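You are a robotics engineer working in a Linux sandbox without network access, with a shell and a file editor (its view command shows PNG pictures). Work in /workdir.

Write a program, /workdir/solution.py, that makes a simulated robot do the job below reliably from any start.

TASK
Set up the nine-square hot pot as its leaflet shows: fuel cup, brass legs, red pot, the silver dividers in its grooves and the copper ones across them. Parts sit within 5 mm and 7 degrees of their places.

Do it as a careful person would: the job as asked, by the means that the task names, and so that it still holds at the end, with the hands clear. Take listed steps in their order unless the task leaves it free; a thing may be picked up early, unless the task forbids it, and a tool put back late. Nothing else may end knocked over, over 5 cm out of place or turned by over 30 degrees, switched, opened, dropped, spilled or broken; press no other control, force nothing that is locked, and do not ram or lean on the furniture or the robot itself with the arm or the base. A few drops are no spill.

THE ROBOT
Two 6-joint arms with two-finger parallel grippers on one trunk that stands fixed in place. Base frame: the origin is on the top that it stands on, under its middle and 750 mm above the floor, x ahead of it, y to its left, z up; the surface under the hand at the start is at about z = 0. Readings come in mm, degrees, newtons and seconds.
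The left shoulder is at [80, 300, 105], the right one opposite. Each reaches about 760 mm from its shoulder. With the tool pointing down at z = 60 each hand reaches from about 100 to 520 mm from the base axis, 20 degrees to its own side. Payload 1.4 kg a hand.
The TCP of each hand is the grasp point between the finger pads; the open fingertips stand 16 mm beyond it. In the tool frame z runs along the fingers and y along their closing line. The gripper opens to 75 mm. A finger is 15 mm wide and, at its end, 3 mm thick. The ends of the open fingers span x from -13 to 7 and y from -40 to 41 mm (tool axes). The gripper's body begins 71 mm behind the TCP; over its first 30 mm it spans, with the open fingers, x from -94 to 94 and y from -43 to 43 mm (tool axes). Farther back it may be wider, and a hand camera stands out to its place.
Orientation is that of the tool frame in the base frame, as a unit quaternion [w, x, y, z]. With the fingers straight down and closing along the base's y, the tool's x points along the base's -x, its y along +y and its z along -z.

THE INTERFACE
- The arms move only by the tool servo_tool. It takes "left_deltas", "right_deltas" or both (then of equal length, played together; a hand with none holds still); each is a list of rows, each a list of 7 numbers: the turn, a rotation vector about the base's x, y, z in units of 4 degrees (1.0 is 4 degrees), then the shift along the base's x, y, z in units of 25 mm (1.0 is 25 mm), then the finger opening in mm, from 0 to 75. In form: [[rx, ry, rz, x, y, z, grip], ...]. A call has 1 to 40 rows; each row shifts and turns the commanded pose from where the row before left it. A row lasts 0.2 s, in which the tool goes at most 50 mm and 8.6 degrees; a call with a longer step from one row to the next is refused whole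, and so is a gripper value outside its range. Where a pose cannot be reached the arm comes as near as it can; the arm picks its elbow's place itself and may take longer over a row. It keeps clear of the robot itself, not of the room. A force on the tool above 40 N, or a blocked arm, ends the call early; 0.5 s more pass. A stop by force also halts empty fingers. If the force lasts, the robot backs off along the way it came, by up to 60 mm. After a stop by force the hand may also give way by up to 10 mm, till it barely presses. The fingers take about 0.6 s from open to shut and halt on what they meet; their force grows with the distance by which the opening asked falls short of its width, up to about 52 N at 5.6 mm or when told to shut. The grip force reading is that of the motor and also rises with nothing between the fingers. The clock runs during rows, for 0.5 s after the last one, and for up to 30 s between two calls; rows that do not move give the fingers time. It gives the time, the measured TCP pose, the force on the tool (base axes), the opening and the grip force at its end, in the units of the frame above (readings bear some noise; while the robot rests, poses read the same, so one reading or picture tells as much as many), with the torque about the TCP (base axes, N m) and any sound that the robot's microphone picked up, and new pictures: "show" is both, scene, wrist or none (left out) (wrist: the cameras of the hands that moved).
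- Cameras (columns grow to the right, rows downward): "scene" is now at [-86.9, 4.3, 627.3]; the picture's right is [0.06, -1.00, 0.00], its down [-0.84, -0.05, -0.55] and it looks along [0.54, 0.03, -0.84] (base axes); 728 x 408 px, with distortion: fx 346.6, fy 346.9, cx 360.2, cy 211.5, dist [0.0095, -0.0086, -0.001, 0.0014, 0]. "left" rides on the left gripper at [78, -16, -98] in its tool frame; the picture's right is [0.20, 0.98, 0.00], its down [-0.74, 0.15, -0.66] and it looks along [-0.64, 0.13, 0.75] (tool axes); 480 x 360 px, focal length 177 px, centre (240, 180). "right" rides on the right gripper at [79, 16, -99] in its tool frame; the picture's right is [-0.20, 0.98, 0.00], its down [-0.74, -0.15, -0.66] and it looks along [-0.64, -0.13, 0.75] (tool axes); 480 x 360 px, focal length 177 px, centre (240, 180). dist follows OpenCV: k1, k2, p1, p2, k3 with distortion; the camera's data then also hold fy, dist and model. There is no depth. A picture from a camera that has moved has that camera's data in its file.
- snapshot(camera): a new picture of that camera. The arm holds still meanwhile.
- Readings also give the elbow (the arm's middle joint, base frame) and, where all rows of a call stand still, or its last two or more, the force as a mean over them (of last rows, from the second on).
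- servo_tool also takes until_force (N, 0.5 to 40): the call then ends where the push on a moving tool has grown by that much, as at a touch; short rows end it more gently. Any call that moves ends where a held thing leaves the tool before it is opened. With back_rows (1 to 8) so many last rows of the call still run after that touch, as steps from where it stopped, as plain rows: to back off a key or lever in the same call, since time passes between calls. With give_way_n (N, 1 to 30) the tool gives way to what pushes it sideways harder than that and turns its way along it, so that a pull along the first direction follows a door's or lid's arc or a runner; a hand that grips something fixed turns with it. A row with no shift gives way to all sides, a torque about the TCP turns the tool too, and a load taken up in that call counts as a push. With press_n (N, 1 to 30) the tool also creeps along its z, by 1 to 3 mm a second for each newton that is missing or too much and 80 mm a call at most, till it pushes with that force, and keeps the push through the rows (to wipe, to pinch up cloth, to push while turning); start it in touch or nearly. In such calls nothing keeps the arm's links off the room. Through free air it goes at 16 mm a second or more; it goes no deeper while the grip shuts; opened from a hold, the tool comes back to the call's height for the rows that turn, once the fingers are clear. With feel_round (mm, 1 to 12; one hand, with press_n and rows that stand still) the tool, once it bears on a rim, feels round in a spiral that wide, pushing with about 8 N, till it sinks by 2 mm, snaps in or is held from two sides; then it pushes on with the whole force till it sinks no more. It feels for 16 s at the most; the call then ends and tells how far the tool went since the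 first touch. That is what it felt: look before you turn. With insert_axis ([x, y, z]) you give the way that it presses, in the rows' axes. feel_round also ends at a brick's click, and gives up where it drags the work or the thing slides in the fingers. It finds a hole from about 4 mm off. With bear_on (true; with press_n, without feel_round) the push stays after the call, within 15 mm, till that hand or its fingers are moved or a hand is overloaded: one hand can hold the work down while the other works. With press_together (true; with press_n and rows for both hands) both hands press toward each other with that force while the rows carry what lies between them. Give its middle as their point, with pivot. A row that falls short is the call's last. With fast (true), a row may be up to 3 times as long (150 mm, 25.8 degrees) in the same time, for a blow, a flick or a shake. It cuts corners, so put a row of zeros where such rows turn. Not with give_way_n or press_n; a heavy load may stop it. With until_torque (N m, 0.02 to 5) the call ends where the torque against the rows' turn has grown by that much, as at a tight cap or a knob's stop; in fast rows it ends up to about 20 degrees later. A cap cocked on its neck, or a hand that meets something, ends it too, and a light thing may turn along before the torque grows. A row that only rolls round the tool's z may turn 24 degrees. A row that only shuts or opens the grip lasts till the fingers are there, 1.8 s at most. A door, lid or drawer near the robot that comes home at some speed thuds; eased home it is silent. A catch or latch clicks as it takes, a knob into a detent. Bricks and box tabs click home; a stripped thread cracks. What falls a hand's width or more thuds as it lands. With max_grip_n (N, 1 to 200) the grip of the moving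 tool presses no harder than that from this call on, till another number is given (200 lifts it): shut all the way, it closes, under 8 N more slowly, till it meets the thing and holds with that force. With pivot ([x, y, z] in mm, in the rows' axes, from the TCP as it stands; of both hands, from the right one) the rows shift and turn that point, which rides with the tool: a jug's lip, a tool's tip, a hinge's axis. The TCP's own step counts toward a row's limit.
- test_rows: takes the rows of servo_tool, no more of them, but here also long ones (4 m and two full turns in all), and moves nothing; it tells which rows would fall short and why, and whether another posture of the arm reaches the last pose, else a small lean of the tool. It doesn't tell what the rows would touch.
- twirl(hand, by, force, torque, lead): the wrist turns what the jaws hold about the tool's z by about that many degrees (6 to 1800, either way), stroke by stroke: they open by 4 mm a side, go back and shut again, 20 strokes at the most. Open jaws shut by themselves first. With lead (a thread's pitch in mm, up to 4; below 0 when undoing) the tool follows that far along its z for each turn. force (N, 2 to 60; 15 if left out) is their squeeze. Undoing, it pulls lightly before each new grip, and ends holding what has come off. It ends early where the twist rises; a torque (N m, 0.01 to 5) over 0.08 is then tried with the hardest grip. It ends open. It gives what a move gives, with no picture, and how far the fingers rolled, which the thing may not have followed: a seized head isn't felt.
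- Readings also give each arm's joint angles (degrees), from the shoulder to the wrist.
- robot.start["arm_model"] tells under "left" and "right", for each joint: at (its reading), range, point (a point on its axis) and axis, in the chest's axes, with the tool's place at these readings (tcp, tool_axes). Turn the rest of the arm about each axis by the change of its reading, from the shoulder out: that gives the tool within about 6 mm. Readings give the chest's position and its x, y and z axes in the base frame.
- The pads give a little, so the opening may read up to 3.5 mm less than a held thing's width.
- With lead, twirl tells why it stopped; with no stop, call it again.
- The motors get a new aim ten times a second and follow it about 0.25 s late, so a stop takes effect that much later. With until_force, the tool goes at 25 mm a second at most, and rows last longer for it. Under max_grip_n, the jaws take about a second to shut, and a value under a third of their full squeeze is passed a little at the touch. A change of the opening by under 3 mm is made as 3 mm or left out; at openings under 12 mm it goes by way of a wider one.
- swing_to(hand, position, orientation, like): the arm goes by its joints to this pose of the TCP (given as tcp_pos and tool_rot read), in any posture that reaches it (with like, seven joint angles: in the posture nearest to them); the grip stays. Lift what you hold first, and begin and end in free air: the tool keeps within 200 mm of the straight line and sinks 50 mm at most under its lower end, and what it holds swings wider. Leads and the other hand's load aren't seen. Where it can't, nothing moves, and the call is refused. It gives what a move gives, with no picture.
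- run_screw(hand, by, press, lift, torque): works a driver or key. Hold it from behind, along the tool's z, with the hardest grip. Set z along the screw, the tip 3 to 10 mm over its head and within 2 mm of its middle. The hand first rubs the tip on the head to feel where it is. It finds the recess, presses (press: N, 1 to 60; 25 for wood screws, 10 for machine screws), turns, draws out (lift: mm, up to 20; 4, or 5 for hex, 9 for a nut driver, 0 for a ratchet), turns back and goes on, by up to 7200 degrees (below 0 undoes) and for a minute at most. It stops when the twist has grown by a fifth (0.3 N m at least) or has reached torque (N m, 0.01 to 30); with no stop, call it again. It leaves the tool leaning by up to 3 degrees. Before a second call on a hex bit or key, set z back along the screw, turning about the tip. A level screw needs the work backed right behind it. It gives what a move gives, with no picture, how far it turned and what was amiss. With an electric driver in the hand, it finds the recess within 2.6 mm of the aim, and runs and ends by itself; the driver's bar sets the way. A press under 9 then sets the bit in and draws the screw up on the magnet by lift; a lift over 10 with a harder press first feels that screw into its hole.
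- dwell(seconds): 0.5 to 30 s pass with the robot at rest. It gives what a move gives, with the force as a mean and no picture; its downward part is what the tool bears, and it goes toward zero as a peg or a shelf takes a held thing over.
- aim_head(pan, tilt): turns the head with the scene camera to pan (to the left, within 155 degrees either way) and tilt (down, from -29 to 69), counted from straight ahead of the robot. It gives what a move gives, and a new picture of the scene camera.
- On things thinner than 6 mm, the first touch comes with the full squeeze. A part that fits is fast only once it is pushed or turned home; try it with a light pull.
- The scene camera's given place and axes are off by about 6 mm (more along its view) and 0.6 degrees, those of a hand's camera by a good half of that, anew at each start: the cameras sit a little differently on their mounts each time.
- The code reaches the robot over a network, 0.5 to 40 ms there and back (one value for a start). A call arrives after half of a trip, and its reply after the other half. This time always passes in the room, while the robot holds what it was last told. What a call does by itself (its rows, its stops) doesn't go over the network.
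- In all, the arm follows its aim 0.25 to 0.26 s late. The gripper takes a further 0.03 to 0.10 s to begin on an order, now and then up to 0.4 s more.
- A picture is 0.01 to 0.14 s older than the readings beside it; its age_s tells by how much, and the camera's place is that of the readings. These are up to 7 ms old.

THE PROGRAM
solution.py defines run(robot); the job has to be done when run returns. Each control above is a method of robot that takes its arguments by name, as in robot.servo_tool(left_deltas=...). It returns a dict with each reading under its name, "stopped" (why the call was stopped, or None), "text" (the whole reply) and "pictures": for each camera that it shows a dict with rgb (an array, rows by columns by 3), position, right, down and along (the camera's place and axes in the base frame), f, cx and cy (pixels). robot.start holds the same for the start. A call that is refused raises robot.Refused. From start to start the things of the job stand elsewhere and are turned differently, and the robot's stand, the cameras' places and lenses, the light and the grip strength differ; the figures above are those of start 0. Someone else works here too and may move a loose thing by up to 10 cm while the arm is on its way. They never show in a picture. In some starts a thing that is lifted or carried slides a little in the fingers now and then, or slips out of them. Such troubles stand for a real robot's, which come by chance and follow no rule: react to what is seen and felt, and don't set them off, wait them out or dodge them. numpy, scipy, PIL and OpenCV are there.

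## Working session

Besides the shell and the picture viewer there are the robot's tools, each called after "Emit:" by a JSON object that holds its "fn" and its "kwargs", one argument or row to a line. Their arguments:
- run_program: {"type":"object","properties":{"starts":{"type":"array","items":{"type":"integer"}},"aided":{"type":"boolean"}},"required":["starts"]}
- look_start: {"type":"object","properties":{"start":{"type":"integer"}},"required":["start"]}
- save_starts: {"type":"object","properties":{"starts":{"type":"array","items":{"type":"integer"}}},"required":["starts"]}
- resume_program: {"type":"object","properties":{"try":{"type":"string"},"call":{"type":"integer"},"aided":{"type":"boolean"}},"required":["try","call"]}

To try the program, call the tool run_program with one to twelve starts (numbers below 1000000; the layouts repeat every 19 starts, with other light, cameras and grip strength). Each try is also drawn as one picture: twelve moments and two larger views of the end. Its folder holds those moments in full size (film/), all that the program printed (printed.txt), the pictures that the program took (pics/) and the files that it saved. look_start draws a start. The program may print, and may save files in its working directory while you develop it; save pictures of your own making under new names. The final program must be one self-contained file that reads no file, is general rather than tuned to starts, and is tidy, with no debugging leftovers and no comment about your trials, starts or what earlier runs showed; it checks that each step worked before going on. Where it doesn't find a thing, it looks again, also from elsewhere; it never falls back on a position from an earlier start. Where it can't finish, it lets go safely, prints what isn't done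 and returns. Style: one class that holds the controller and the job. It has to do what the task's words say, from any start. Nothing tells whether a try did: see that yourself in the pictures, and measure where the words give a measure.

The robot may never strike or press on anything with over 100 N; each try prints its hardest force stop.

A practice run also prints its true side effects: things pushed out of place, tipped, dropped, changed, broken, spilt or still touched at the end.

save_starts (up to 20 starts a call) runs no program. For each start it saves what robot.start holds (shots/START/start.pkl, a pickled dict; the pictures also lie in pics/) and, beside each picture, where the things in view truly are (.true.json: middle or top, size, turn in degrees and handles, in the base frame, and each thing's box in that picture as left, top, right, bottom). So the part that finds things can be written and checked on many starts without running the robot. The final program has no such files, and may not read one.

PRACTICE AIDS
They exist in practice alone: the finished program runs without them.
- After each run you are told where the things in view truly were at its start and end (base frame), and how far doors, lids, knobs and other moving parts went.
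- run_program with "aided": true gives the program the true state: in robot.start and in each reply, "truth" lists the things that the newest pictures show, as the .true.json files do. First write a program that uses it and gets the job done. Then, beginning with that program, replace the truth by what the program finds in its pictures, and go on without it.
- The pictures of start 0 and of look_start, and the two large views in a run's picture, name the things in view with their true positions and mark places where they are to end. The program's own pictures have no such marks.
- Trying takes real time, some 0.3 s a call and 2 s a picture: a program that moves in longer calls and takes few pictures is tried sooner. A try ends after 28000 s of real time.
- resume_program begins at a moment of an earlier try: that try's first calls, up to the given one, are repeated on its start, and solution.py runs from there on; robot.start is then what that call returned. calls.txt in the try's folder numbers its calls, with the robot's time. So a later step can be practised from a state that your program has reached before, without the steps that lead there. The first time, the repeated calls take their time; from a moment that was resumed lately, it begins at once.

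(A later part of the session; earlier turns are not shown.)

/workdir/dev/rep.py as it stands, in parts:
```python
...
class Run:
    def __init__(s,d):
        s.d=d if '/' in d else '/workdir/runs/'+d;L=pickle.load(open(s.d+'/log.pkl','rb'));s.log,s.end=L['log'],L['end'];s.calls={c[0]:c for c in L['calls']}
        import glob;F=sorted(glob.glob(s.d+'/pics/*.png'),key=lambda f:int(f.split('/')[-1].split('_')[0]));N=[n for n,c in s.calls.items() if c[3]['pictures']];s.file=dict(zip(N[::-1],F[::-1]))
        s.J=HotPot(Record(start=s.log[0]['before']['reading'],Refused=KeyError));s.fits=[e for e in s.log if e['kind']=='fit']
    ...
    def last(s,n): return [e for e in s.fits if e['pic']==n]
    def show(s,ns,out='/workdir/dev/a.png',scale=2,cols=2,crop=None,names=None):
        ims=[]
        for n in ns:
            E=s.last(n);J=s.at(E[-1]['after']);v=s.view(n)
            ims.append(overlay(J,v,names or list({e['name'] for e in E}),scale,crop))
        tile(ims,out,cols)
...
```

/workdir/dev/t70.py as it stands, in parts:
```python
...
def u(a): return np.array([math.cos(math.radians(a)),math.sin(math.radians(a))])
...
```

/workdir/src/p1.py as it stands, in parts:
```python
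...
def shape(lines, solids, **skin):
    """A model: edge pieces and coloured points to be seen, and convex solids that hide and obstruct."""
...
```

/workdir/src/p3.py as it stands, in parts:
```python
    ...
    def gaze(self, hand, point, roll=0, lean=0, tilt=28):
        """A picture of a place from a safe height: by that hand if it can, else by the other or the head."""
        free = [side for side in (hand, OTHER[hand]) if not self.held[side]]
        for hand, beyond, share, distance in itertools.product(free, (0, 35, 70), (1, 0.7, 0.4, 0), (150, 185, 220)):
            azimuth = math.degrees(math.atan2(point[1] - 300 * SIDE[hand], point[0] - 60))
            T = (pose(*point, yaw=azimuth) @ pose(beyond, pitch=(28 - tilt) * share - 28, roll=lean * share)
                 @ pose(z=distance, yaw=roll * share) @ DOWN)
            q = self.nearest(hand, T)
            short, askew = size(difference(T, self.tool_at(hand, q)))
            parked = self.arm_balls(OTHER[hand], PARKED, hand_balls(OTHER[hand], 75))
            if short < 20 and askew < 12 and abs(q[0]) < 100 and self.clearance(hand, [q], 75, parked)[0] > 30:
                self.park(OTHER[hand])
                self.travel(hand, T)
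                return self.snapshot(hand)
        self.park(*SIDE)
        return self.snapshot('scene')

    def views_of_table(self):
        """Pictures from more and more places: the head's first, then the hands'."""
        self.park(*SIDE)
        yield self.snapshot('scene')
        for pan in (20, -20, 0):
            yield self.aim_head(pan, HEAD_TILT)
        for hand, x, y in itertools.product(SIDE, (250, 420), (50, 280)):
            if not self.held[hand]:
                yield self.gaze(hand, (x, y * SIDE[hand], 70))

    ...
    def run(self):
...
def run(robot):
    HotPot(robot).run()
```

Emit:
{"fn": "run_program", "kwargs": {
  "starts": [111,123,124,125,126,127,128,129,130,131,132,133]
}}

```text
start 111: the program ran to its end; ended at 803 s after 412 calls; force stops 0; side effects: none; picture: runs/032_start111/film.png
truly, at the start (base frame, mm): cast iron stove plate middle [256.0, 40.0, 14.0], turned 173.0 degrees; fuel cup middle [495.0, 188.0, 19.0], turned 92.0 degrees; brass stove leg middle [363.0, -288.0, 54.0], turned -93.0 degrees; brass stove leg middle [367.0, -196.0, 54.0], turned -93.0 degrees; brass stove leg middle [406.0, -290.0, 54.0], turned -93.0 degrees; brass stove leg middle [410.0, -198.0, 54.0], turned -93.0 degrees; red hot pot middle [307.0, 310.0, 32.0], turned -5.0 degrees; silver divider middle [220.0, -234.0, 34.0], turned -93.0 degrees; silver divider middle [255.0, -236.0, 34.0], turned -93.0 degrees; copper divider middle [290.0, -237.0, 34.0], turned -93.0 degrees; copper divider middle [325.0, -239.0, 34.0], turned -93.0 degrees; blue drying rack middle [314.0, -239.0, 11.0], turned -93.0 degrees; end board middle [294.0, -445.0, 24.0], turned -90.0 degrees; square dish middle [387.0, 478.0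, 14.0], turned -84.0 degrees; grooved side board middle [390.0, -495.0, 29.0], turned -90.0 degrees; grooved side board middle [342.0, -495.0, 29.0], turned -90.0 degrees
truly, at the end (base frame, mm): cast iron stove plate middle [256.0, 40.0, 14.0], turned 173.0 degrees; brass stove leg middle [208.0, 101.0, 58.0], turned 128.0 degrees; brass stove leg middle [194.0, -7.0, 58.0], turned -143.0 degrees; red hot pot middle [254.0, 41.0, 120.0], turned -8.0 degrees; silver divider middle [258.0, 73.0, 118.0], turned -8.0 degrees; silver divider middle [249.0, 8.0, 118.0], turned -8.0 degrees; copper divider middle [221.0, 45.0, 118.0], turned -98.0 degrees; copper divider middle [287.0, 36.0, 118.0], turned -98.0 degrees; end board middle [294.0, -445.0, 24.0], turned -90.0 degrees; small triangular dish middle [257.0, 492.0, 14.0], turned -170.0 degrees; grooved side board middle [342.0, -495.0, 29.0], turned -90.0 degrees; end board middle [294.0, -545.0, 24.0], turned -90.0 degrees; green drying rack middle [342.0, -495.0, 1.0], turned -90.0 degrees; grooved side board middle [390.0, -495.0, 29.0], turned -90.0 degrees; ribbed drain board middle [177.0, -500.0, -1.0], turned -86.0 degrees; square dish middle [387.0, 478.0, 14.0], turned -84.0 degrees
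Trouble: the left arm stopped short: stopped in row 7 (left hand): the held thing left the tool; the commanded pose is now the measured one.
The hot pot is set up.

start 123: the program ran to its end; ended at 697 s after 364 calls; force stops 0; side effects: none; picture: runs/032_start123/film.png
truly, at the start (base frame, mm): cast iron stove plate middle [237.0, -61.0, 14.0], turned -107.0 degrees; fuel cup middle [432.0, 5.0, 19.0], turned 3.0 degrees; brass stove leg middle [417.0, -359.0, 54.0], turned -84.0 degrees; brass stove leg middle [408.0, -268.0, 54.0], turned -84.0 degrees; brass stove leg middle [460.0, -355.0, 54.0], turned -84.0 degrees; brass stove leg middle [451.0, -264.0, 54.0], turned -84.0 degrees; red hot pot middle [346.0, 195.0, 32.0], turned -1.0 degrees; silver divider middle [268.0, -328.0, 34.0], turned -84.0 degrees; silver divider middle [303.0, -324.0, 34.0], turned -84.0 degrees; copper divider middle [338.0, -321.0, 34.0], turned -84.0 degrees; copper divider middle [373.0, -317.0, 34.0], turned -84.0 degrees; blue drying rack middle [362.0, -318.0, 11.0], turned -84.0 degrees; square dish middle [387.0, 378.0, 14.0], turned -84.0 degrees; small triangular dish middle [497.0, 430.0, 14.0], turned -82.0 degrees; small triangular dish middle [257.0, 392.0, 14.0], turned -170.0 degrees; end board middle [294.0, -545.0, 24.0], turned -90.0 degrees
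truly, at the end (base frame, mm): cast iron stove plate middle [237.0, -61.0, 14.0], turned -107.0 degrees; brass stove leg middle [305.0, -25.0, 58.0], turned 28.0 degrees; brass stove leg middle [169.0, -98.0, 58.0], turned -152.0 degrees; brass stove leg middle [200.0, 7.0, 58.0], turned 118.0 degrees; red hot pot middle [238.0, -60.0, 120.0], turned -17.0 degrees; silver divider middle [228.0, -92.0, 118.0], turned 163.0 degrees; silver divider middle [248.0, -29.0, 118.0], turned 163.0 degrees; copper divider middle [206.0, -50.0, 118.0], turned -107.0 degrees; copper divider middle [270.0, -69.0, 118.0], turned -107.0 degrees; end board middle [294.0, -545.0, 24.0], turned -90.0 degrees; small triangular dish middle [257.0, 392.0, 14.0], turned -170.0 degrees; lacquer tray middle [317.0, 565.0, 9.0], turned -90.0 degrees; grooved side board middle [342.0, -595.0, 29.0], turned -90.0 degrees; green drying rack middle [342.0, -595.0, 1.0], turned -90.0 degrees; square dish middle [387.0, 378.0, 14.0], turned -84.0 degrees; grooved side board middle [390.0, -595.0, 29.0], turned -90.0 degrees
The hot pot is set up.

start 124: the program ran to its end; ended at 705 s after 352 calls; force stops 0; side effects: none; picture: runs/032_start124/film.png
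truly, at the start (base frame, mm): cast iron stove plate middle [268.0, 62.0, 14.0], turned -88.0 degrees; fuel cup middle [427.0, 123.0, 19.0], turned -75.0 degrees; brass stove leg middle [337.0, -225.0, 54.0], turned -98.0 degrees; brass stove leg middle [349.0, -134.0, 54.0], turned -98.0 degrees; brass stove leg middle [380.0, -231.0, 54.0], turned -98.0 degrees; brass stove leg middle [392.0, -140.0, 54.0], turned -98.0 degrees; red hot pot middle [276.0, 317.0, 32.0], turned -1.0 degrees; silver divider middle [199.0, -160.0, 34.0], turned -98.0 degrees; silver divider middle [234.0, -165.0, 34.0], turned -98.0 degrees; copper divider middle [269.0, -170.0, 34.0], turned -98.0 degrees; copper divider middle [303.0, -174.0, 34.0], turned -98.0 degrees; blue drying rack middle [293.0, -173.0, 11.0], turned -98.0 degrees; square dish middle [337.0, 478.0, 14.0], turned -84.0 degrees; grooved side board middle [340.0, -495.0, 29.0], turned -90.0 degrees; grooved side board middle [292.0, -495.0, 29.0], turned -90.0 degrees; green drying rack middle [292.0, -495.0, 1.0], turned -90.0 degrees
truly, at the end (base frame, mm): cast iron stove plate middle [268.0, 62.0, 14.0], turned -88.0 degrees; brass stove leg middle [215.0, 5.0, 58.0], turned -133.0 degrees; brass stove leg middle [212.0, 115.0, 58.0], turned 137.0 degrees; red hot pot middle [267.0, 63.0, 120.0], turned 2.0 degrees; silver divider middle [265.0, 95.0, 118.0], turned 2.0 degrees; silver divider middle [267.0, 29.0, 118.0], turned -178.0 degrees; copper divider middle [234.0, 61.0, 118.0], turned -89.0 degrees; copper divider middle [299.0, 63.0, 118.0], turned -89.0 degrees; grooved side board middle [292.0, -495.0, 29.0], turned -90.0 degrees; end board middle [244.0, -445.0, 24.0], turned -90.0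 degrees; grooved side board middle [340.0, -495.0, 29.0], turned -90.0 degrees; end board middle [244.0, -545.0, 24.0], turned -90.0 degrees; small triangular dish middle [207.0, 492.0, 14.0], turned -170.0 degrees; green drying rack middle [292.0, -495.0, 1.0], turned -90.0 degrees; square dish middle [337.0, 478.0, 14.0], turned -84.0 degrees; ribbed drain board middle [127.0, -500.0, -1.0], turned -86.0 degrees
The hot pot is set up.

start 125: the program ran to its end; ended at 914 s after 426 calls; force stops 0; side effects: none; picture: runs/032_start125/film.png
truly, at the start (base frame, mm): cast iron stove plate middle [262.0, 53.0, 14.0], turned 167.0 degrees; fuel cup middle [449.0, 152.0, 19.0], turned -104.0 degrees; brass stove leg middle [433.0, -260.0, 54.0], turned -93.0 degrees; brass stove leg middle [437.0, -169.0, 54.0], turned -93.0 degrees; brass stove leg middle [476.0, -263.0, 54.0], turned -93.0 degrees; brass stove leg middle [480.0, -171.0, 54.0], turned -93.0 degrees; red hot pot middle [327.0, 309.0, 32.0], turned -3.0 degrees; silver divider middle [290.0, -207.0, 34.0], turned -93.0 degrees; silver divider middle [325.0, -209.0, 34.0], turned -93.0 degrees; copper divider middle [360.0, -210.0, 34.0], turned -93.0 degrees; copper divider middle [395.0, -212.0, 34.0], turned -93.0 degrees; blue drying rack middle [384.0, -212.0, 11.0], turned -93.0 degrees; end board middle [294.0, -445.0, 24.0], turned -90.0 degrees; square dish middle [387.0, 478.0, 14.0], turned -84.0 degrees; grooved side board middle [390.0, -495.0, 29.0], turned -90.0 degrees; grooved side board middle [342.0, -495.0, 29.0], turned -90.0 degrees
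truly, at the end (base frame, mm): cast iron stove plate middle [262.0, 53.0, 14.0], turned 167.0 degrees; brass stove leg middle [197.0, 12.0, 58.0], turned -148.0 degrees; brass stove leg middle [221.0, 118.0, 58.0], turned 122.0 degrees; red hot pot middle [263.0, 53.0, 120.0], turned -13.0 degrees; silver divider middle [255.0, 21.0, 118.0], turned -13.0 degrees; silver divider middle [270.0, 85.0, 118.0], turned -13.0 degrees; copper divider middle [231.0, 61.0, 118.0], turned -103.0 degrees; copper divider middle [295.0, 46.0, 118.0], turned -103.0 degrees; end board middle [294.0, -445.0, 24.0], turned -90.0 degrees; small triangular dish middle [257.0, 492.0, 14.0], turned -170.0 degrees; grooved side board middle [342.0, -495.0, 29.0], turned -90.0 degrees; end board middle [294.0, -545.0, 24.0], turned -90.0 degrees; green drying rack middle [342.0, -495.0, 1.0], turned -90.0 degrees; grooved side board middle [390.0, -495.0, 29.0], turned -90.0 degrees; ribbed drain board middle [177.0, -500.0, -1.0], turned -86.0 degrees; square dish middle [387.0, 478.0, 14.0], turned -84.0 degrees
Trouble: the right arm stopped short: stopped in row 9 (right hand): the held thing left the tool; the commanded pose is now the measured one.
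The hot pot is set up.

start 126: the program ran to its end; ended at 727 s after 371 calls; force stops 0; side effects: none; picture: runs/032_start126/film.png
truly, at the start (base frame, mm): cast iron stove plate middle [316.0, 29.0, 14.0], turned -107.0 degrees; fuel cup middle [492.0, 123.0, 19.0], turned 88.0 degrees; brass stove leg middle [405.0, -268.0, 54.0], turned -82.0 degrees; brass stove leg middle [392.0, -177.0, 54.0], turned -82.0 degrees; brass stove leg middle [447.0, -262.0, 54.0], turned -82.0 degrees; brass stove leg middle [435.0, -171.0, 54.0], turned -82.0 degrees; red hot pot middle [271.0, 300.0, 32.0], turned -5.0 degrees; silver divider middle [255.0, -242.0, 34.0], turned -82.0 degrees; silver divider middle [290.0, -238.0, 34.0], turned -82.0 degrees; copper divider middle [324.0, -233.0, 34.0], turned -82.0 degrees; copper divider middle [359.0, -228.0, 34.0], turned -82.0 degrees; blue drying rack middle [348.0, -229.0, 11.0], turned -82.0 degrees; end board middle [294.0, -445.0, 24.0], turned -90.0 degrees; square dish middle [387.0, 478.0, 14.0], turned -84.0 degrees; grooved side board middle [390.0, -495.0, 29.0], turned -90.0 degrees; grooved side board middle [342.0, -495.0, 29.0], turned -90.0 degrees
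truly, at the end (base frame, mm): cast iron stove plate middle [316.0, 29.0, 14.0], turned -107.0 degrees; brass stove leg middle [280.0, 97.0, 58.0], turned 118.0 degrees; brass stove leg middle [247.0, -8.0, 58.0], turned -153.0 degrees; red hot pot middle [315.0, 29.0, 120.0], turned -18.0 degrees; silver divider middle [304.0, -2.0, 118.0], turned -18.0 degrees; silver divider middle [323.0, 61.0, 118.0], turned -18.0 degrees; copper divider middle [345.0, 19.0, 118.0], turned -108.0 degrees; copper divider middle [283.0, 40.0, 118.0], turned -108.0 degrees; end board middle [294.0, -445.0, 24.0], turned -90.0 degrees; small triangular dish middle [257.0, 492.0, 14.0], turned -170.0 degrees; grooved side board middle [342.0, -495.0, 29.0], turned -90.0 degrees; end board middle [294.0, -545.0, 24.0], turned -90.0 degrees; green drying rack middle [342.0, -495.0, 1.0], turned -90.0 degrees; grooved side board middle [390.0, -495.0, 29.0], turned -90.0 degrees; ribbed drain board middle [177.0, -500.0, -1.0], turned -86.0 degrees; square dish middle [387.0, 478.0, 14.0], turned -84.0 degrees
The hot pot is set up.

start 127: the program ran to its end; ended at 1334 s after 439 calls; force stops 0; side effects: none; picture: runs/032_start127/film.png
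truly, at the start (base frame, mm): cast iron stove plate middle [339.0, -68.0, 14.0], turned -89.0 degrees; fuel cup middle [497.0, 65.0, 19.0], turned 90.0 degrees; brass stove leg middle [366.0, -367.0, 54.0], turned -99.0 degrees; brass stove leg middle [381.0, -276.0, 54.0], turned -99.0 degrees; brass stove leg middle [408.0, -374.0, 54.0], turned -99.0 degrees; brass stove leg middle [423.0, -283.0, 54.0], turned -99.0 degrees; red hot pot middle [373.0, 208.0, 32.0], turned -5.0 degrees; silver divider middle [230.0, -297.0, 34.0], turned -99.0 degrees; silver divider middle [265.0, -303.0, 34.0], turned -99.0 degrees; copper divider middle [299.0, -309.0, 34.0], turned -99.0 degrees; copper divider middle [334.0, -315.0, 34.0], turned -99.0 degrees; square dish middle [387.0, 378.0, 14.0], turned -84.0 degrees; blue drying rack middle [323.0, -313.0, 11.0], turned -99.0 degrees; small triangular dish middle [497.0, 430.0, 14.0], turned -82.0 degrees; small triangular dish middle [257.0, 392.0, 14.0], turned -170.0 degrees; end board middle [294.0, -545.0, 24.0], turned -90.0 degrees
truly, at the end (base frame, mm): cast iron stove plate middle [339.0, -68.0, 14.0], turned -89.0 degrees; brass stove leg middle [393.0, -12.0, 58.0], turned 46.0 degrees; brass stove leg middle [283.0, -14.0, 58.0], turned 136.0 degrees; brass stove leg middle [285.0, -124.0, 58.0], turned -134.0 degrees; red hot pot middle [339.0, -66.0, 120.0], turned -88.0 degrees; silver divider middle [306.0, -68.0, 118.0], turned -88.0 degrees; silver divider middle [372.0, -66.0, 118.0], turned -88.0 degrees; copper divider middle [341.0, -100.0, 118.0], turned -178.0 degrees; copper divider middle [337.0, -34.0, 118.0], turned -178.0 degrees; end board middle [294.0, -545.0, 24.0], turned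 -90.0 degrees; small triangular dish middle [257.0, 392.0, 14.0], turned -170.0 degrees; lacquer tray middle [317.0, 565.0, 9.0], turned -90.0 degrees; grooved side board middle [342.0, -595.0, 29.0], turned -90.0 degrees; square dish middle [387.0, 378.0, 14.0], turned -84.0 degrees; green drying rack middle [342.0, -595.0, 1.0], turned -90.0 degrees; end board middle [294.0, -645.0, 24.0], turned -90.0 degrees
Trouble: the right arm stopped short: stopped in row 12 (right hand): the held thing left the tool; the commanded pose is now the measured one.
Trouble: no hand can bring the silver to its place.
Trouble: no hand can bring the silver to its place.
The hot pot is set up.

start 128: the program ran to its end; ended at 710 s after 367 calls; force stops 0; side effects: none; picture: runs/032_start128/film.png
truly, at the start (base frame, mm): cast iron stove plate middle [226.0, 35.0, 14.0], turned -160.0 degrees; fuel cup middle [472.0, 119.0, 19.0], turned 60.0 degrees; brass stove leg middle [348.0, -284.0, 54.0], turned -99.0 degrees; brass stove leg middle [362.0, -193.0, 54.0], turned -99.0 degrees; brass stove leg middle [390.0, -290.0, 54.0], turned -99.0 degrees; brass stove leg middle [405.0, -200.0, 54.0], turned -99.0 degrees; red hot pot middle [344.0, 296.0, 32.0], turned 1.0 degrees; silver divider middle [212.0, -215.0, 34.0], turned -99.0 degrees; silver divider middle [246.0, -221.0, 34.0], turned -99.0 degrees; copper divider middle [281.0, -226.0, 34.0], turned -99.0 degrees; copper divider middle [316.0, -232.0, 34.0], turned -99.0 degrees; blue drying rack middle [305.0, -230.0, 11.0], turned -99.0 degrees; end board middle [294.0, -445.0, 24.0], turned -90.0 degrees; square dish middle [387.0, 478.0, 14.0], turned -84.0 degrees; grooved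 side board middle [390.0, -495.0, 29.0], turned -90.0 degrees; grooved side board middle [342.0, -495.0, 29.0], turned -90.0 degrees
truly, at the end (base frame, mm): cast iron stove plate middle [226.0, 35.0, 14.0], turned -160.0 degrees; brass stove leg middle [259.0, 105.0, 58.0], turned 64.0 degrees; brass stove leg middle [156.0, 68.0, 58.0], turned 155.0 degrees; brass stove leg middle [192.0, -35.0, 58.0], turned -116.0 degrees; red hot pot middle [226.0, 34.0, 120.0], turned -70.0 degrees; silver divider middle [258.0, 46.0, 118.0], turned -71.0 degrees; silver divider middle [195.0, 24.0, 118.0], turned -71.0 degrees; copper divider middle [238.0, 4.0, 118.0], turned -160.0 degrees; copper divider middle [215.0, 66.0, 118.0], turned -161.0 degrees; end board middle [294.0, -445.0, 24.0], turned -90.0 degrees; small triangular dish middle [257.0, 492.0, 14.0], turned -170.0 degrees; grooved side board middle [342.0, -495.0, 29.0], turned -90.0 degrees; end board middle [294.0, -545.0, 24.0], turned -90.0 degrees; green drying rack middle [342.0, -495.0, 1.0], turned -90.0 degrees; grooved side board middle [390.0, -495.0, 29.0], turned -90.0 degrees; ribbed drain board middle [177.0, -500.0, -1.0], turned -86.0 degrees
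The hot pot is set up.

start 129: the program ran to its end; ended at 709 s after 369 calls; force stops 0; side effects: none; picture: runs/032_start129/film.png
truly, at the start (base frame, mm): cast iron stove plate middle [298.0, -29.0, 14.0], turned -103.0 degrees; fuel cup middle [483.0, 30.0, 19.0], turned 163.0 degrees; brass stove leg middle [426.0, -341.0, 54.0], turned -90.0 degrees; brass stove leg middle [426.0, -249.0, 54.0], turned -90.0 degrees; brass stove leg middle [469.0, -341.0, 54.0], turned -90.0 degrees; brass stove leg middle [469.0, -249.0, 54.0], turned -90.0 degrees; red hot pot middle [330.0, 259.0, 32.0], turned -5.0 degrees; silver divider middle [281.0, -295.0, 34.0], turned -90.0 degrees; silver divider middle [316.0, -295.0, 34.0], turned -90.0 degrees; copper divider middle [351.0, -295.0, 34.0], turned -90.0 degrees; copper divider middle [386.0, -295.0, 34.0], turned -90.0 degrees; blue drying rack middle [375.0, -295.0, 11.0], turned -90.0 degrees; square dish middle [387.0, 428.0, 14.0], turned -84.0 degrees; small triangular dish middle [497.0, 480.0, 14.0], turned -82.0 degrees; small triangular dish middle [257.0, 442.0, 14.0], turned -170.0 degrees; end board middle [294.0, -495.0, 24.0], turned -90.0 degrees
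truly, at the end (base frame, mm): cast iron stove plate middle [298.0, -29.0, 14.0], turned -103.0 degrees; brass stove leg middle [257.0, 37.0, 58.0], turned 122.0 degrees; brass stove leg middle [232.0, -69.0, 58.0], turned -148.0 degrees; red hot pot middle [298.0, -28.0, 120.0], turned -13.0 degrees; silver divider middle [289.0, -61.0, 118.0], turned 167.0 degrees; silver divider middle [304.0, 4.0, 118.0], turned -13.0 degrees; copper divider middle [329.0, -35.0, 118.0], turned 77.0 degrees; copper divider middle [264.0, -22.0, 118.0], turned 77.0 degrees; end board middle [294.0, -495.0, 24.0], turned -90.0 degrees; small triangular dish middle [257.0, 442.0, 14.0], turned -170.0 degrees; grooved side board middle [342.0, -545.0, 29.0], turned -90.0 degrees; end board middle [294.0, -595.0, 24.0], turned -90.0 degrees; green drying rack middle [342.0, -545.0, 1.0], turned -90.0 degrees; grooved side board middle [390.0, -545.0, 29.0], turned -90.0 degrees; ribbed drain board middle [177.0, -550.0, -1.0], turned -86.0 degrees; square dish middle [387.0, 428.0, 14.0], turned -84.0 degrees
The hot pot is set up.

start 130: the program ran to its end; ended at 752 s after 386 calls; force stops 0; side effects: none; picture: runs/032_start130/film.png
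truly, at the start (base frame, mm): cast iron stove plate middle [256.0, 40.0, 14.0], turned 173.0 degrees; fuel cup middle [495.0, 188.0, 19.0], turned 92.0 degrees; brass stove leg middle [363.0, -288.0, 54.0], turned -93.0 degrees; brass stove leg middle [367.0, -196.0, 54.0], turned -93.0 degrees; brass stove leg middle [406.0, -290.0, 54.0], turned -93.0 degrees; brass stove leg middle [410.0, -198.0, 54.0], turned -93.0 degrees; red hot pot middle [307.0, 310.0, 32.0], turned -5.0 degrees; silver divider middle [220.0, -234.0, 34.0], turned -93.0 degrees; silver divider middle [255.0, -236.0, 34.0], turned -93.0 degrees; copper divider middle [290.0, -237.0, 34.0], turned -93.0 degrees; copper divider middle [325.0, -239.0, 34.0], turned -93.0 degrees; blue drying rack middle [314.0, -239.0, 11.0], turned -93.0 degrees; end board middle [294.0, -445.0, 24.0], turned -90.0 degrees; square dish middle [387.0, 478.0, 14.0], turned -84.0 degrees; grooved side board middle [390.0, -495.0, 29.0], turned -90.0 degrees; grooved side board middle [342.0, -495.0, 29.0], turned -90.0 degrees
truly, at the end (base frame, mm): cast iron stove plate middle [256.0, 40.0, 14.0], turned 173.0 degrees; brass stove leg middle [208.0, 101.0, 58.0], turned 128.0 degrees; brass stove leg middle [195.0, -7.0, 58.0], turned -143.0 degrees; red hot pot middle [255.0, 41.0, 120.0], turned -7.0 degrees; silver divider middle [259.0, 74.0, 118.0], turned -7.0 degrees; silver divider middle [250.0, 9.0, 118.0], turned -7.0 degrees; copper divider middle [287.0, 37.0, 118.0], turned -98.0 degrees; copper divider middle [221.0, 45.0, 118.0], turned -98.0 degrees; end board middle [294.0, -445.0, 24.0], turned -90.0 degrees; small triangular dish middle [257.0, 492.0, 14.0], turned -170.0 degrees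; grooved side board middle [342.0, -495.0, 29.0], turned -90.0 degrees; end board middle [294.0, -545.0, 24.0], turned -90.0 degrees; green drying rack middle [342.0, -495.0, 1.0], turned -90.0 degrees; grooved side board middle [390.0, -495.0, 29.0], turned -90.0 degrees; ribbed drain board middle [177.0, -500.0, -1.0], turned -86.0 degrees; square dish middle [387.0, 478.0, 14.0], turned -84.0 degrees
The hot pot is set up.

start 131: the program ran to its end; ended at 751 s after 381 calls; force stops 0; side effects: none; picture: runs/032_start131/film.png
truly, at the start (base frame, mm): cast iron stove plate middle [239.0, 41.0, 14.0], turned 73.0 degrees; fuel cup middle [439.0, 116.0, 19.0], turned -77.0 degrees; brass stove leg middle [346.0, -284.0, 54.0], turned -91.0 degrees; brass stove leg middle [349.0, -192.0, 54.0], turned -91.0 degrees; brass stove leg middle [389.0, -285.0, 54.0], turned -91.0 degrees; brass stove leg middle [392.0, -193.0, 54.0], turned -91.0 degrees; red hot pot middle [320.0, 291.0, 32.0], turned -2.0 degrees; silver divider middle [203.0, -234.0, 34.0], turned -91.0 degrees; silver divider middle [238.0, -235.0, 34.0], turned -91.0 degrees; copper divider middle [273.0, -236.0, 34.0], turned -91.0 degrees; copper divider middle [308.0, -236.0, 34.0], turned -91.0 degrees; blue drying rack middle [297.0, -236.0, 11.0], turned -91.0 degrees; end board middle [294.0, -445.0, 24.0], turned -90.0 degrees; square dish middle [387.0, 478.0, 14.0], turned -84.0 degrees; grooved side board middle [390.0, -495.0, 29.0], turned -90.0 degrees; grooved side board middle [342.0, -495.0, 29.0], turned -90.0 degrees
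truly, at the end (base frame, mm): cast iron stove plate middle [239.0, 41.0, 14.0], turned 73.0 degrees; brass stove leg middle [202.0, 110.0, 58.0], turned 118.0 degrees; brass stove leg middle [171.0, 5.0, 58.0], turned -152.0 degrees; red hot pot middle [238.0, 43.0, 120.0], turned -17.0 degrees; silver divider middle [247.0, 75.0, 118.0], turned -17.0 degrees; silver divider middle [228.0, 11.0, 118.0], turned -17.0 degrees; copper divider middle [270.0, 33.0, 118.0], turned -107.0 degrees; copper divider middle [206.0, 53.0, 118.0], turned -107.0 degrees; end board middle [294.0, -445.0, 24.0], turned -90.0 degrees; small triangular dish middle [257.0, 492.0, 14.0], turned -170.0 degrees; grooved side board middle [342.0, -495.0, 29.0], turned -90.0 degrees; end board middle [294.0, -545.0, 24.0], turned -90.0 degrees; green drying rack middle [342.0, -495.0, 1.0], turned -90.0 degrees; grooved side board middle [390.0, -495.0, 29.0], turned -90.0 degrees; ribbed drain board middle [177.0, -500.0, -1.0], turned -86.0 degrees; square dish middle [387.0, 478.0, 14.0], turned -84.0 degrees
The hot pot is set up.

start 132: the program ran to its end; ended at 775 s after 406 calls; force stops 0; side effects: none; picture: runs/032_start132/film.png
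truly, at the start (base frame, mm): cast iron stove plate middle [280.0, 31.0, 14.0], turned 158.0 degrees; fuel cup middle [481.0, 87.0, 19.0], turned 73.0 degrees; brass stove leg middle [431.0, -271.0, 54.0], turned -82.0 degrees; brass stove leg middle [419.0, -179.0, 54.0], turned -82.0 degrees; brass stove leg middle [473.0, -265.0, 54.0], turned -82.0 degrees; brass stove leg middle [461.0, -174.0, 54.0], turned -82.0 degrees; red hot pot middle [339.0, 317.0, 32.0], turned 2.0 degrees; silver divider middle [281.0, -244.0, 34.0], turned -82.0 degrees; silver divider middle [316.0, -239.0, 34.0], turned -82.0 degrees; copper divider middle [350.0, -235.0, 34.0], turned -82.0 degrees; copper divider middle [385.0, -230.0, 34.0], turned -82.0 degrees; blue drying rack middle [374.0, -232.0, 11.0], turned -82.0 degrees; end board middle [294.0, -445.0, 24.0], turned -90.0 degrees; square dish middle [387.0, 478.0, 14.0], turned -84.0 degrees; grooved side board middle [390.0, -495.0, 29.0], turned -90.0 degrees; grooved side board middle [342.0, -495.0, 29.0], turned -90.0 degrees
truly, at the end (base frame, mm): cast iron stove plate middle [280.0, 31.0, 14.0], turned 158.0 degrees; brass stove leg middle [209.0, 0.0, 58.0], turned -157.0 degrees; brass stove leg middle [250.0, 102.0, 58.0], turned 113.0 degrees; red hot pot middle [280.0, 29.0, 120.0], turned -22.0 degrees; silver divider middle [292.0, 60.0, 118.0], turned -21.0 degrees; silver divider middle [268.0, -2.0, 118.0], turned -21.0 degrees; copper divider middle [250.0, 41.0, 118.0], turned -112.0 degrees; copper divider middle [311.0, 18.0, 118.0], turned -111.0 degrees; end board middle [294.0, -445.0, 24.0], turned -90.0 degrees; grooved side board middle [342.0, -495.0, 29.0], turned -90.0 degrees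; small triangular dish middle [257.0, 492.0, 14.0], turned -170.0 degrees; end board middle [294.0, -545.0, 24.0], turned -90.0 degrees; green drying rack middle [342.0, -495.0, 1.0], turned -90.0 degrees; grooved side board middle [390.0, -495.0, 29.0], turned -90.0 degrees; ribbed drain board middle [177.0, -500.0, -1.0], turned -86.0 degrees; square dish middle [387.0, 478.0, 14.0], turned -84.0 degrees
The hot pot is set up.

start 133: the program ran to its end; ended at 757 s after 399 calls; force stops 0; side effects: none; picture: runs/032_start133/film.png
truly, at the start (base frame, mm): cast iron stove plate middle [300.0, 35.0, 14.0], turned -116.0 degrees; fuel cup middle [482.0, 125.0, 19.0], turned 88.0 degrees; brass stove leg middle [445.0, -276.0, 54.0], turned -89.0 degrees; brass stove leg middle [443.0, -184.0, 54.0], turned -89.0 degrees; brass stove leg middle [488.0, -275.0, 54.0], turned -89.0 degrees; brass stove leg middle [486.0, -183.0, 54.0], turned -89.0 degrees; red hot pot middle [338.0, 314.0, 32.0], turned -3.0 degrees; silver divider middle [299.0, -233.0, 34.0], turned -89.0 degrees; silver divider middle [334.0, -232.0, 34.0], turned -89.0 degrees; copper divider middle [369.0, -231.0, 34.0], turned -89.0 degrees; copper divider middle [404.0, -231.0, 34.0], turned -89.0 degrees; blue drying rack middle [393.0, -231.0, 11.0], turned -89.0 degrees; end board middle [294.0, -445.0, 24.0], turned -90.0 degrees; square dish middle [387.0, 478.0, 14.0], turned -84.0 degrees; grooved side board middle [390.0, -495.0, 29.0], turned -90.0 degrees; grooved side board middle [342.0, -495.0, 29.0], turned -90.0 degrees
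truly, at the end (base frame, mm): cast iron stove plate middle [300.0, 35.0, 14.0], turned -116.0 degrees; brass stove leg middle [227.0, 9.0, 58.0], turned -161.0 degrees; brass stove leg middle [274.0, 108.0, 58.0], turned 109.0 degrees; red hot pot middle [300.0, 35.0, 120.0], turned -25.0 degrees; silver divider middle [314.0, 65.0, 118.0], turned -24.0 degrees; silver divider middle [286.0, 5.0, 118.0], turned -24.0 degrees; copper divider middle [331.0, 22.0, 118.0], turned -115.0 degrees; copper divider middle [270.0, 48.0, 118.0], turned -115.0 degrees; end board middle [294.0, -445.0, 24.0], turned -90.0 degrees; grooved side board middle [342.0, -495.0, 29.0], turned -90.0 degrees; small triangular dish middle [257.0, 492.0, 14.0], turned -170.0 degrees; end board middle [294.0, -545.0, 24.0], turned -90.0 degrees; green drying rack middle [342.0, -495.0, 1.0], turned -90.0 degrees; grooved side board middle [390.0, -495.0, 29.0], turned -90.0 degrees; ribbed drain board middle [177.0, -500.0, -1.0], turned -86.0 degrees; square dish middle [387.0, 478.0, 14.0], turned -84.0 degrees
The hot pot is set up.
```

```bash
cd /workdir; cat > dev/t72.py <<'E'
import cv2,numpy as np,glob,re,sys,os
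def sheet(run,offs,count=4):
    d=f'/workdir/runs/{run}'
    calls=[l.split() for l in open(d+'/calls.txt')]
    pics=sorted(glob.glob(d+'/pics/*.png'))[3:]
    takers=[c for c in calls if c[3] in ('snapshot','aim_head')]
    n=[int(c[0]) for c in calls if c[3]=='dwell'][0]
    k=sum(int(c[0])<n for c in takers)
    out=[]
    for o in offs:
        im=cv2.imread(pics[k+o])
        if im.shape[1]>480: im=im[0:270,190:550]
        im=cv2.resize(im,(400,300),interpolation=cv2.INTER_CUBIC)
        out.append(cv2.putText(im,f'{run[9:]} {os.path.basename(pics[k+o])[:-4]} {takers[k+o][1]}s',(5,18),0,0.5,(0,255,255),2))
    return np.hstack(out)
rows=[sheet(r,o) for r,o in eval(sys.argv[1])]
cv2.imwrite('/workdir/dev/a.png',np.vstack(rows))
E
python dev/t72.py "[('032_start111',(-1,0,2,3)),('032_start125',(-1,0,2,3)),('032_start127',(-1,0,2,3)),('032_start127',(17,19,21,23))]"
python - <<'E'
import re
t=open('/workdir/dev/t70.py').read()
D='''D={
111:((256,40,173),[(208,101,128),(194,-7,-143)],(254,41,-8),[(258,73,-8),(249,8,-8)],[(221,45,-98),(287,36,-98)]),
123:((237,-61,-107),[(305,-25,28),(169,-98,-152),(200,7,118)],(238,-60,-17),[(228,-92,163),(248,-29,163)],[(206,-50,-107),(270,-69,-107)]),
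124:((268,62,-88),[(215,5,-133),(212,115,137)],(267,63,2),[(265,95,2),(267,29,-178)],[(234,61,-89),(299,63,-89)]),
125:((262,53,167),[(197,12,-148),(221,118,122)],(263,53,-13),[(255,21,-13),(270,85,-13)],[(231,61,-103),(295,46,-103)]),
126:((316,29,-107),[(280,97,118),(247,-8,-153)],(315,29,-18),[(304,-2,-18),(323,61,-18)],[(345,19,-108),(283,40,-108)]),
127:((339,-68,-89),[(393,-12,46),(283,-14,136),(285,-124,-134)],(339,-66,-88),[(306,-68,-88),(372,-66,-88)],[(341,-100,-178),(337,-34,-178)]),
128:((226,35,-160),[(259,105,64),(156,68,155),(192,-35,-116)],(226,34,-70),[(258,46,-71),(195,24,-71)],[(238,4,-160),(215,66,-161)]),
129:((298,-29,-103),[(257,37,122),(232,-69,-148)],(298,-28,-13),[(289,-61,167),(304,4,-13)],[(329,-35,77),(264,-22,77)]),
130:((256,40,173),[(208,101,128),(195,-7,-143)],(255,41,-7),[(259,74,-7),(250,9,-7)],[(287,37,-98),(221,45,-98)]),
131:((239,41,73),[(202,110,118),(171,5,-152)],(238,43,-17),[(247,75,-17),(228,11,-17)],[(270,33,-107),(206,53,-107)]),
132:((280,31,158),[(209,0,-157),(250,102,113)],(280,29,-22),[(292,60,-21),(268,-2,-21)],[(250,41,-112),(311,18,-111)]),
133:((300,35,-116),[(227,9,-161),(274,108,109)],(300,35,-25),[(314,65,-24),(286,5,-24)],[(331,22,-115),(270,48,-115)]),
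}
'''
exec(t[:t.index('D={')]+D+t[t.index('def u('):])
E
```

```text
111 legs [1.2 1. ] pot [2.2 1. ] dividers [0.8 0. ]
123 legs [0.8 0. ] pot [1.4 0. ] dividers [0.8 0. ]
124 legs [0.6 0. ] pot [1.4 0. ] dividers [1.6 1. ]
125 legs [0.6 0. ] pot [1. 0.] dividers [0.6 0. ]
126 legs [1. 1.] pot [1. 1.] dividers [2.3 0. ]
127 legs [0.5 0. ] pot [2. 1.] dividers [1.4 0. ]
128 legs [1.3 1. ] pot [1. 0.] dividers [1.3 1. ]
129 legs [1.1 0. ] pot [1. 0.] dividers [2.4 0. ]
130 legs [0.6 1. ] pot [1.4 0. ] dividers [1.3 1. ]
131 legs [1. 0.] pot [2.2 0. ] dividers [0.8 0. ]
132 legs [0.8 0. ] pot [2. 0.] dividers [1.4 1. ]
133 legs [0.8 0. ] pot [0. 1.] dividers [1.5 1. ]
```

View /workdir/dev/a.png

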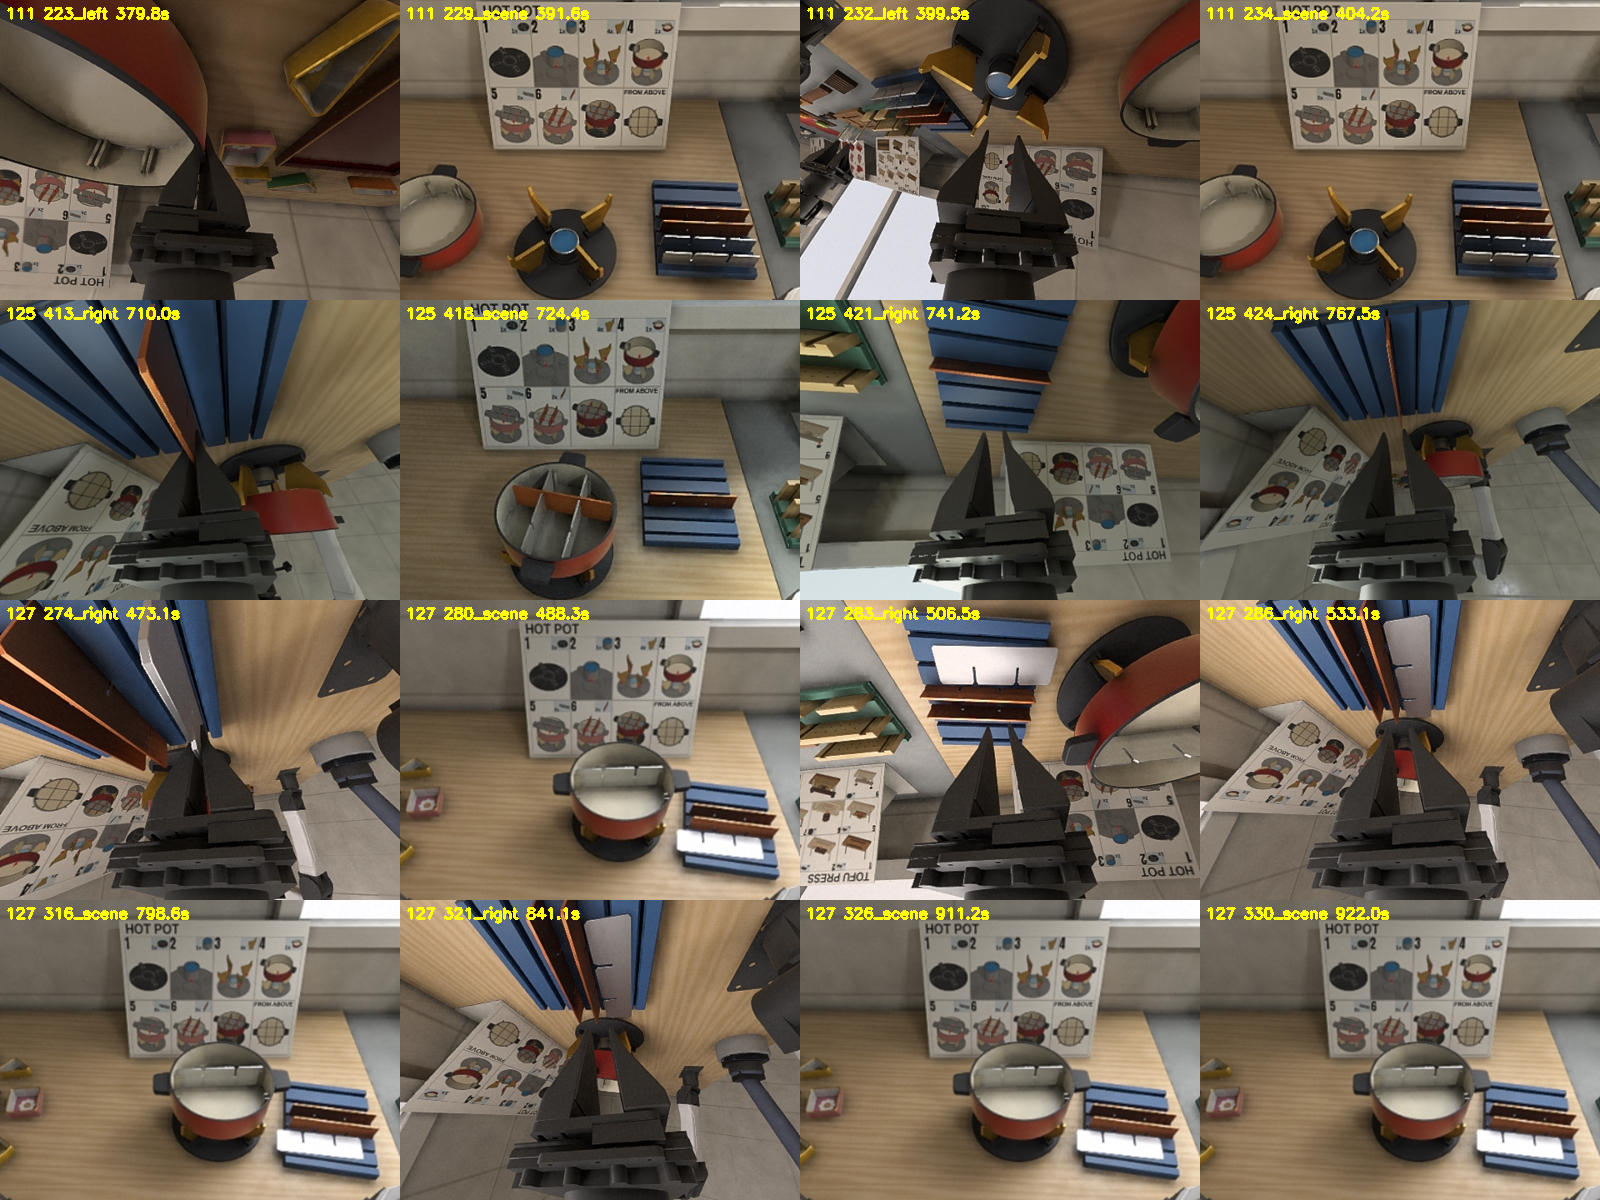

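```bash
cd /workdir; python dev/t72.py "[('032_start127',(24,25,26,27)),('032_start127',(29,31,33,34))]"; cp dev/a.png dev/b.png
python - <<'E'
import glob,json,cv2,numpy as np,re
P={111:(256,40),123:(237,-61),124:(268,62),125:(262,53),126:(316,29),127:(339,-68),128:(226,35),129:(298,-29),130:(256,40),131:(239,41),132:(280,31),133:(300,35)}
tiles=[]
for s,(x,y) in P.items():
    fs=sorted(glob.glob(f'/workdir/runs/032_start{s}/pics/*_scene.png'))
    j=json.load(open(fs[-1][:-4]+'.json'))
    def crop(f):
        im=cv2.imread(f); d=np.array([x,y,60])-j['position']
        z=d@j['along']; u=int(j['cx']+j['f']*(d@j['right'])/z); v=int(j['cy']+j['f']*(d@j['down'])/z)
        return im[v-75:v+70,u-75:u+75]
    cs=[crop(f) for f in fs]
    def blue(c):
        c=c[60:100,55:95].astype(int); return ((c[...,0]-c[...,2])>30).sum()
    k=max(i for i,c in enumerate(cs) if blue(c)>40)
    t=np.hstack([cs[k],cs[-1]]); t=cv2.resize(t,None,fx=1.3,fy=1.3,interpolation=cv2.INTER_CUBIC)
    cv2.putText(t,str(s),(4,18),0,0.6,(0,255,255),2); tiles.append(t)
cv2.imwrite('/workdir/dev/a.png',np.vstack([np.hstack(tiles[i:i+4]) for i in range(0,12,4)]))
E
```

```text
(no output)
```

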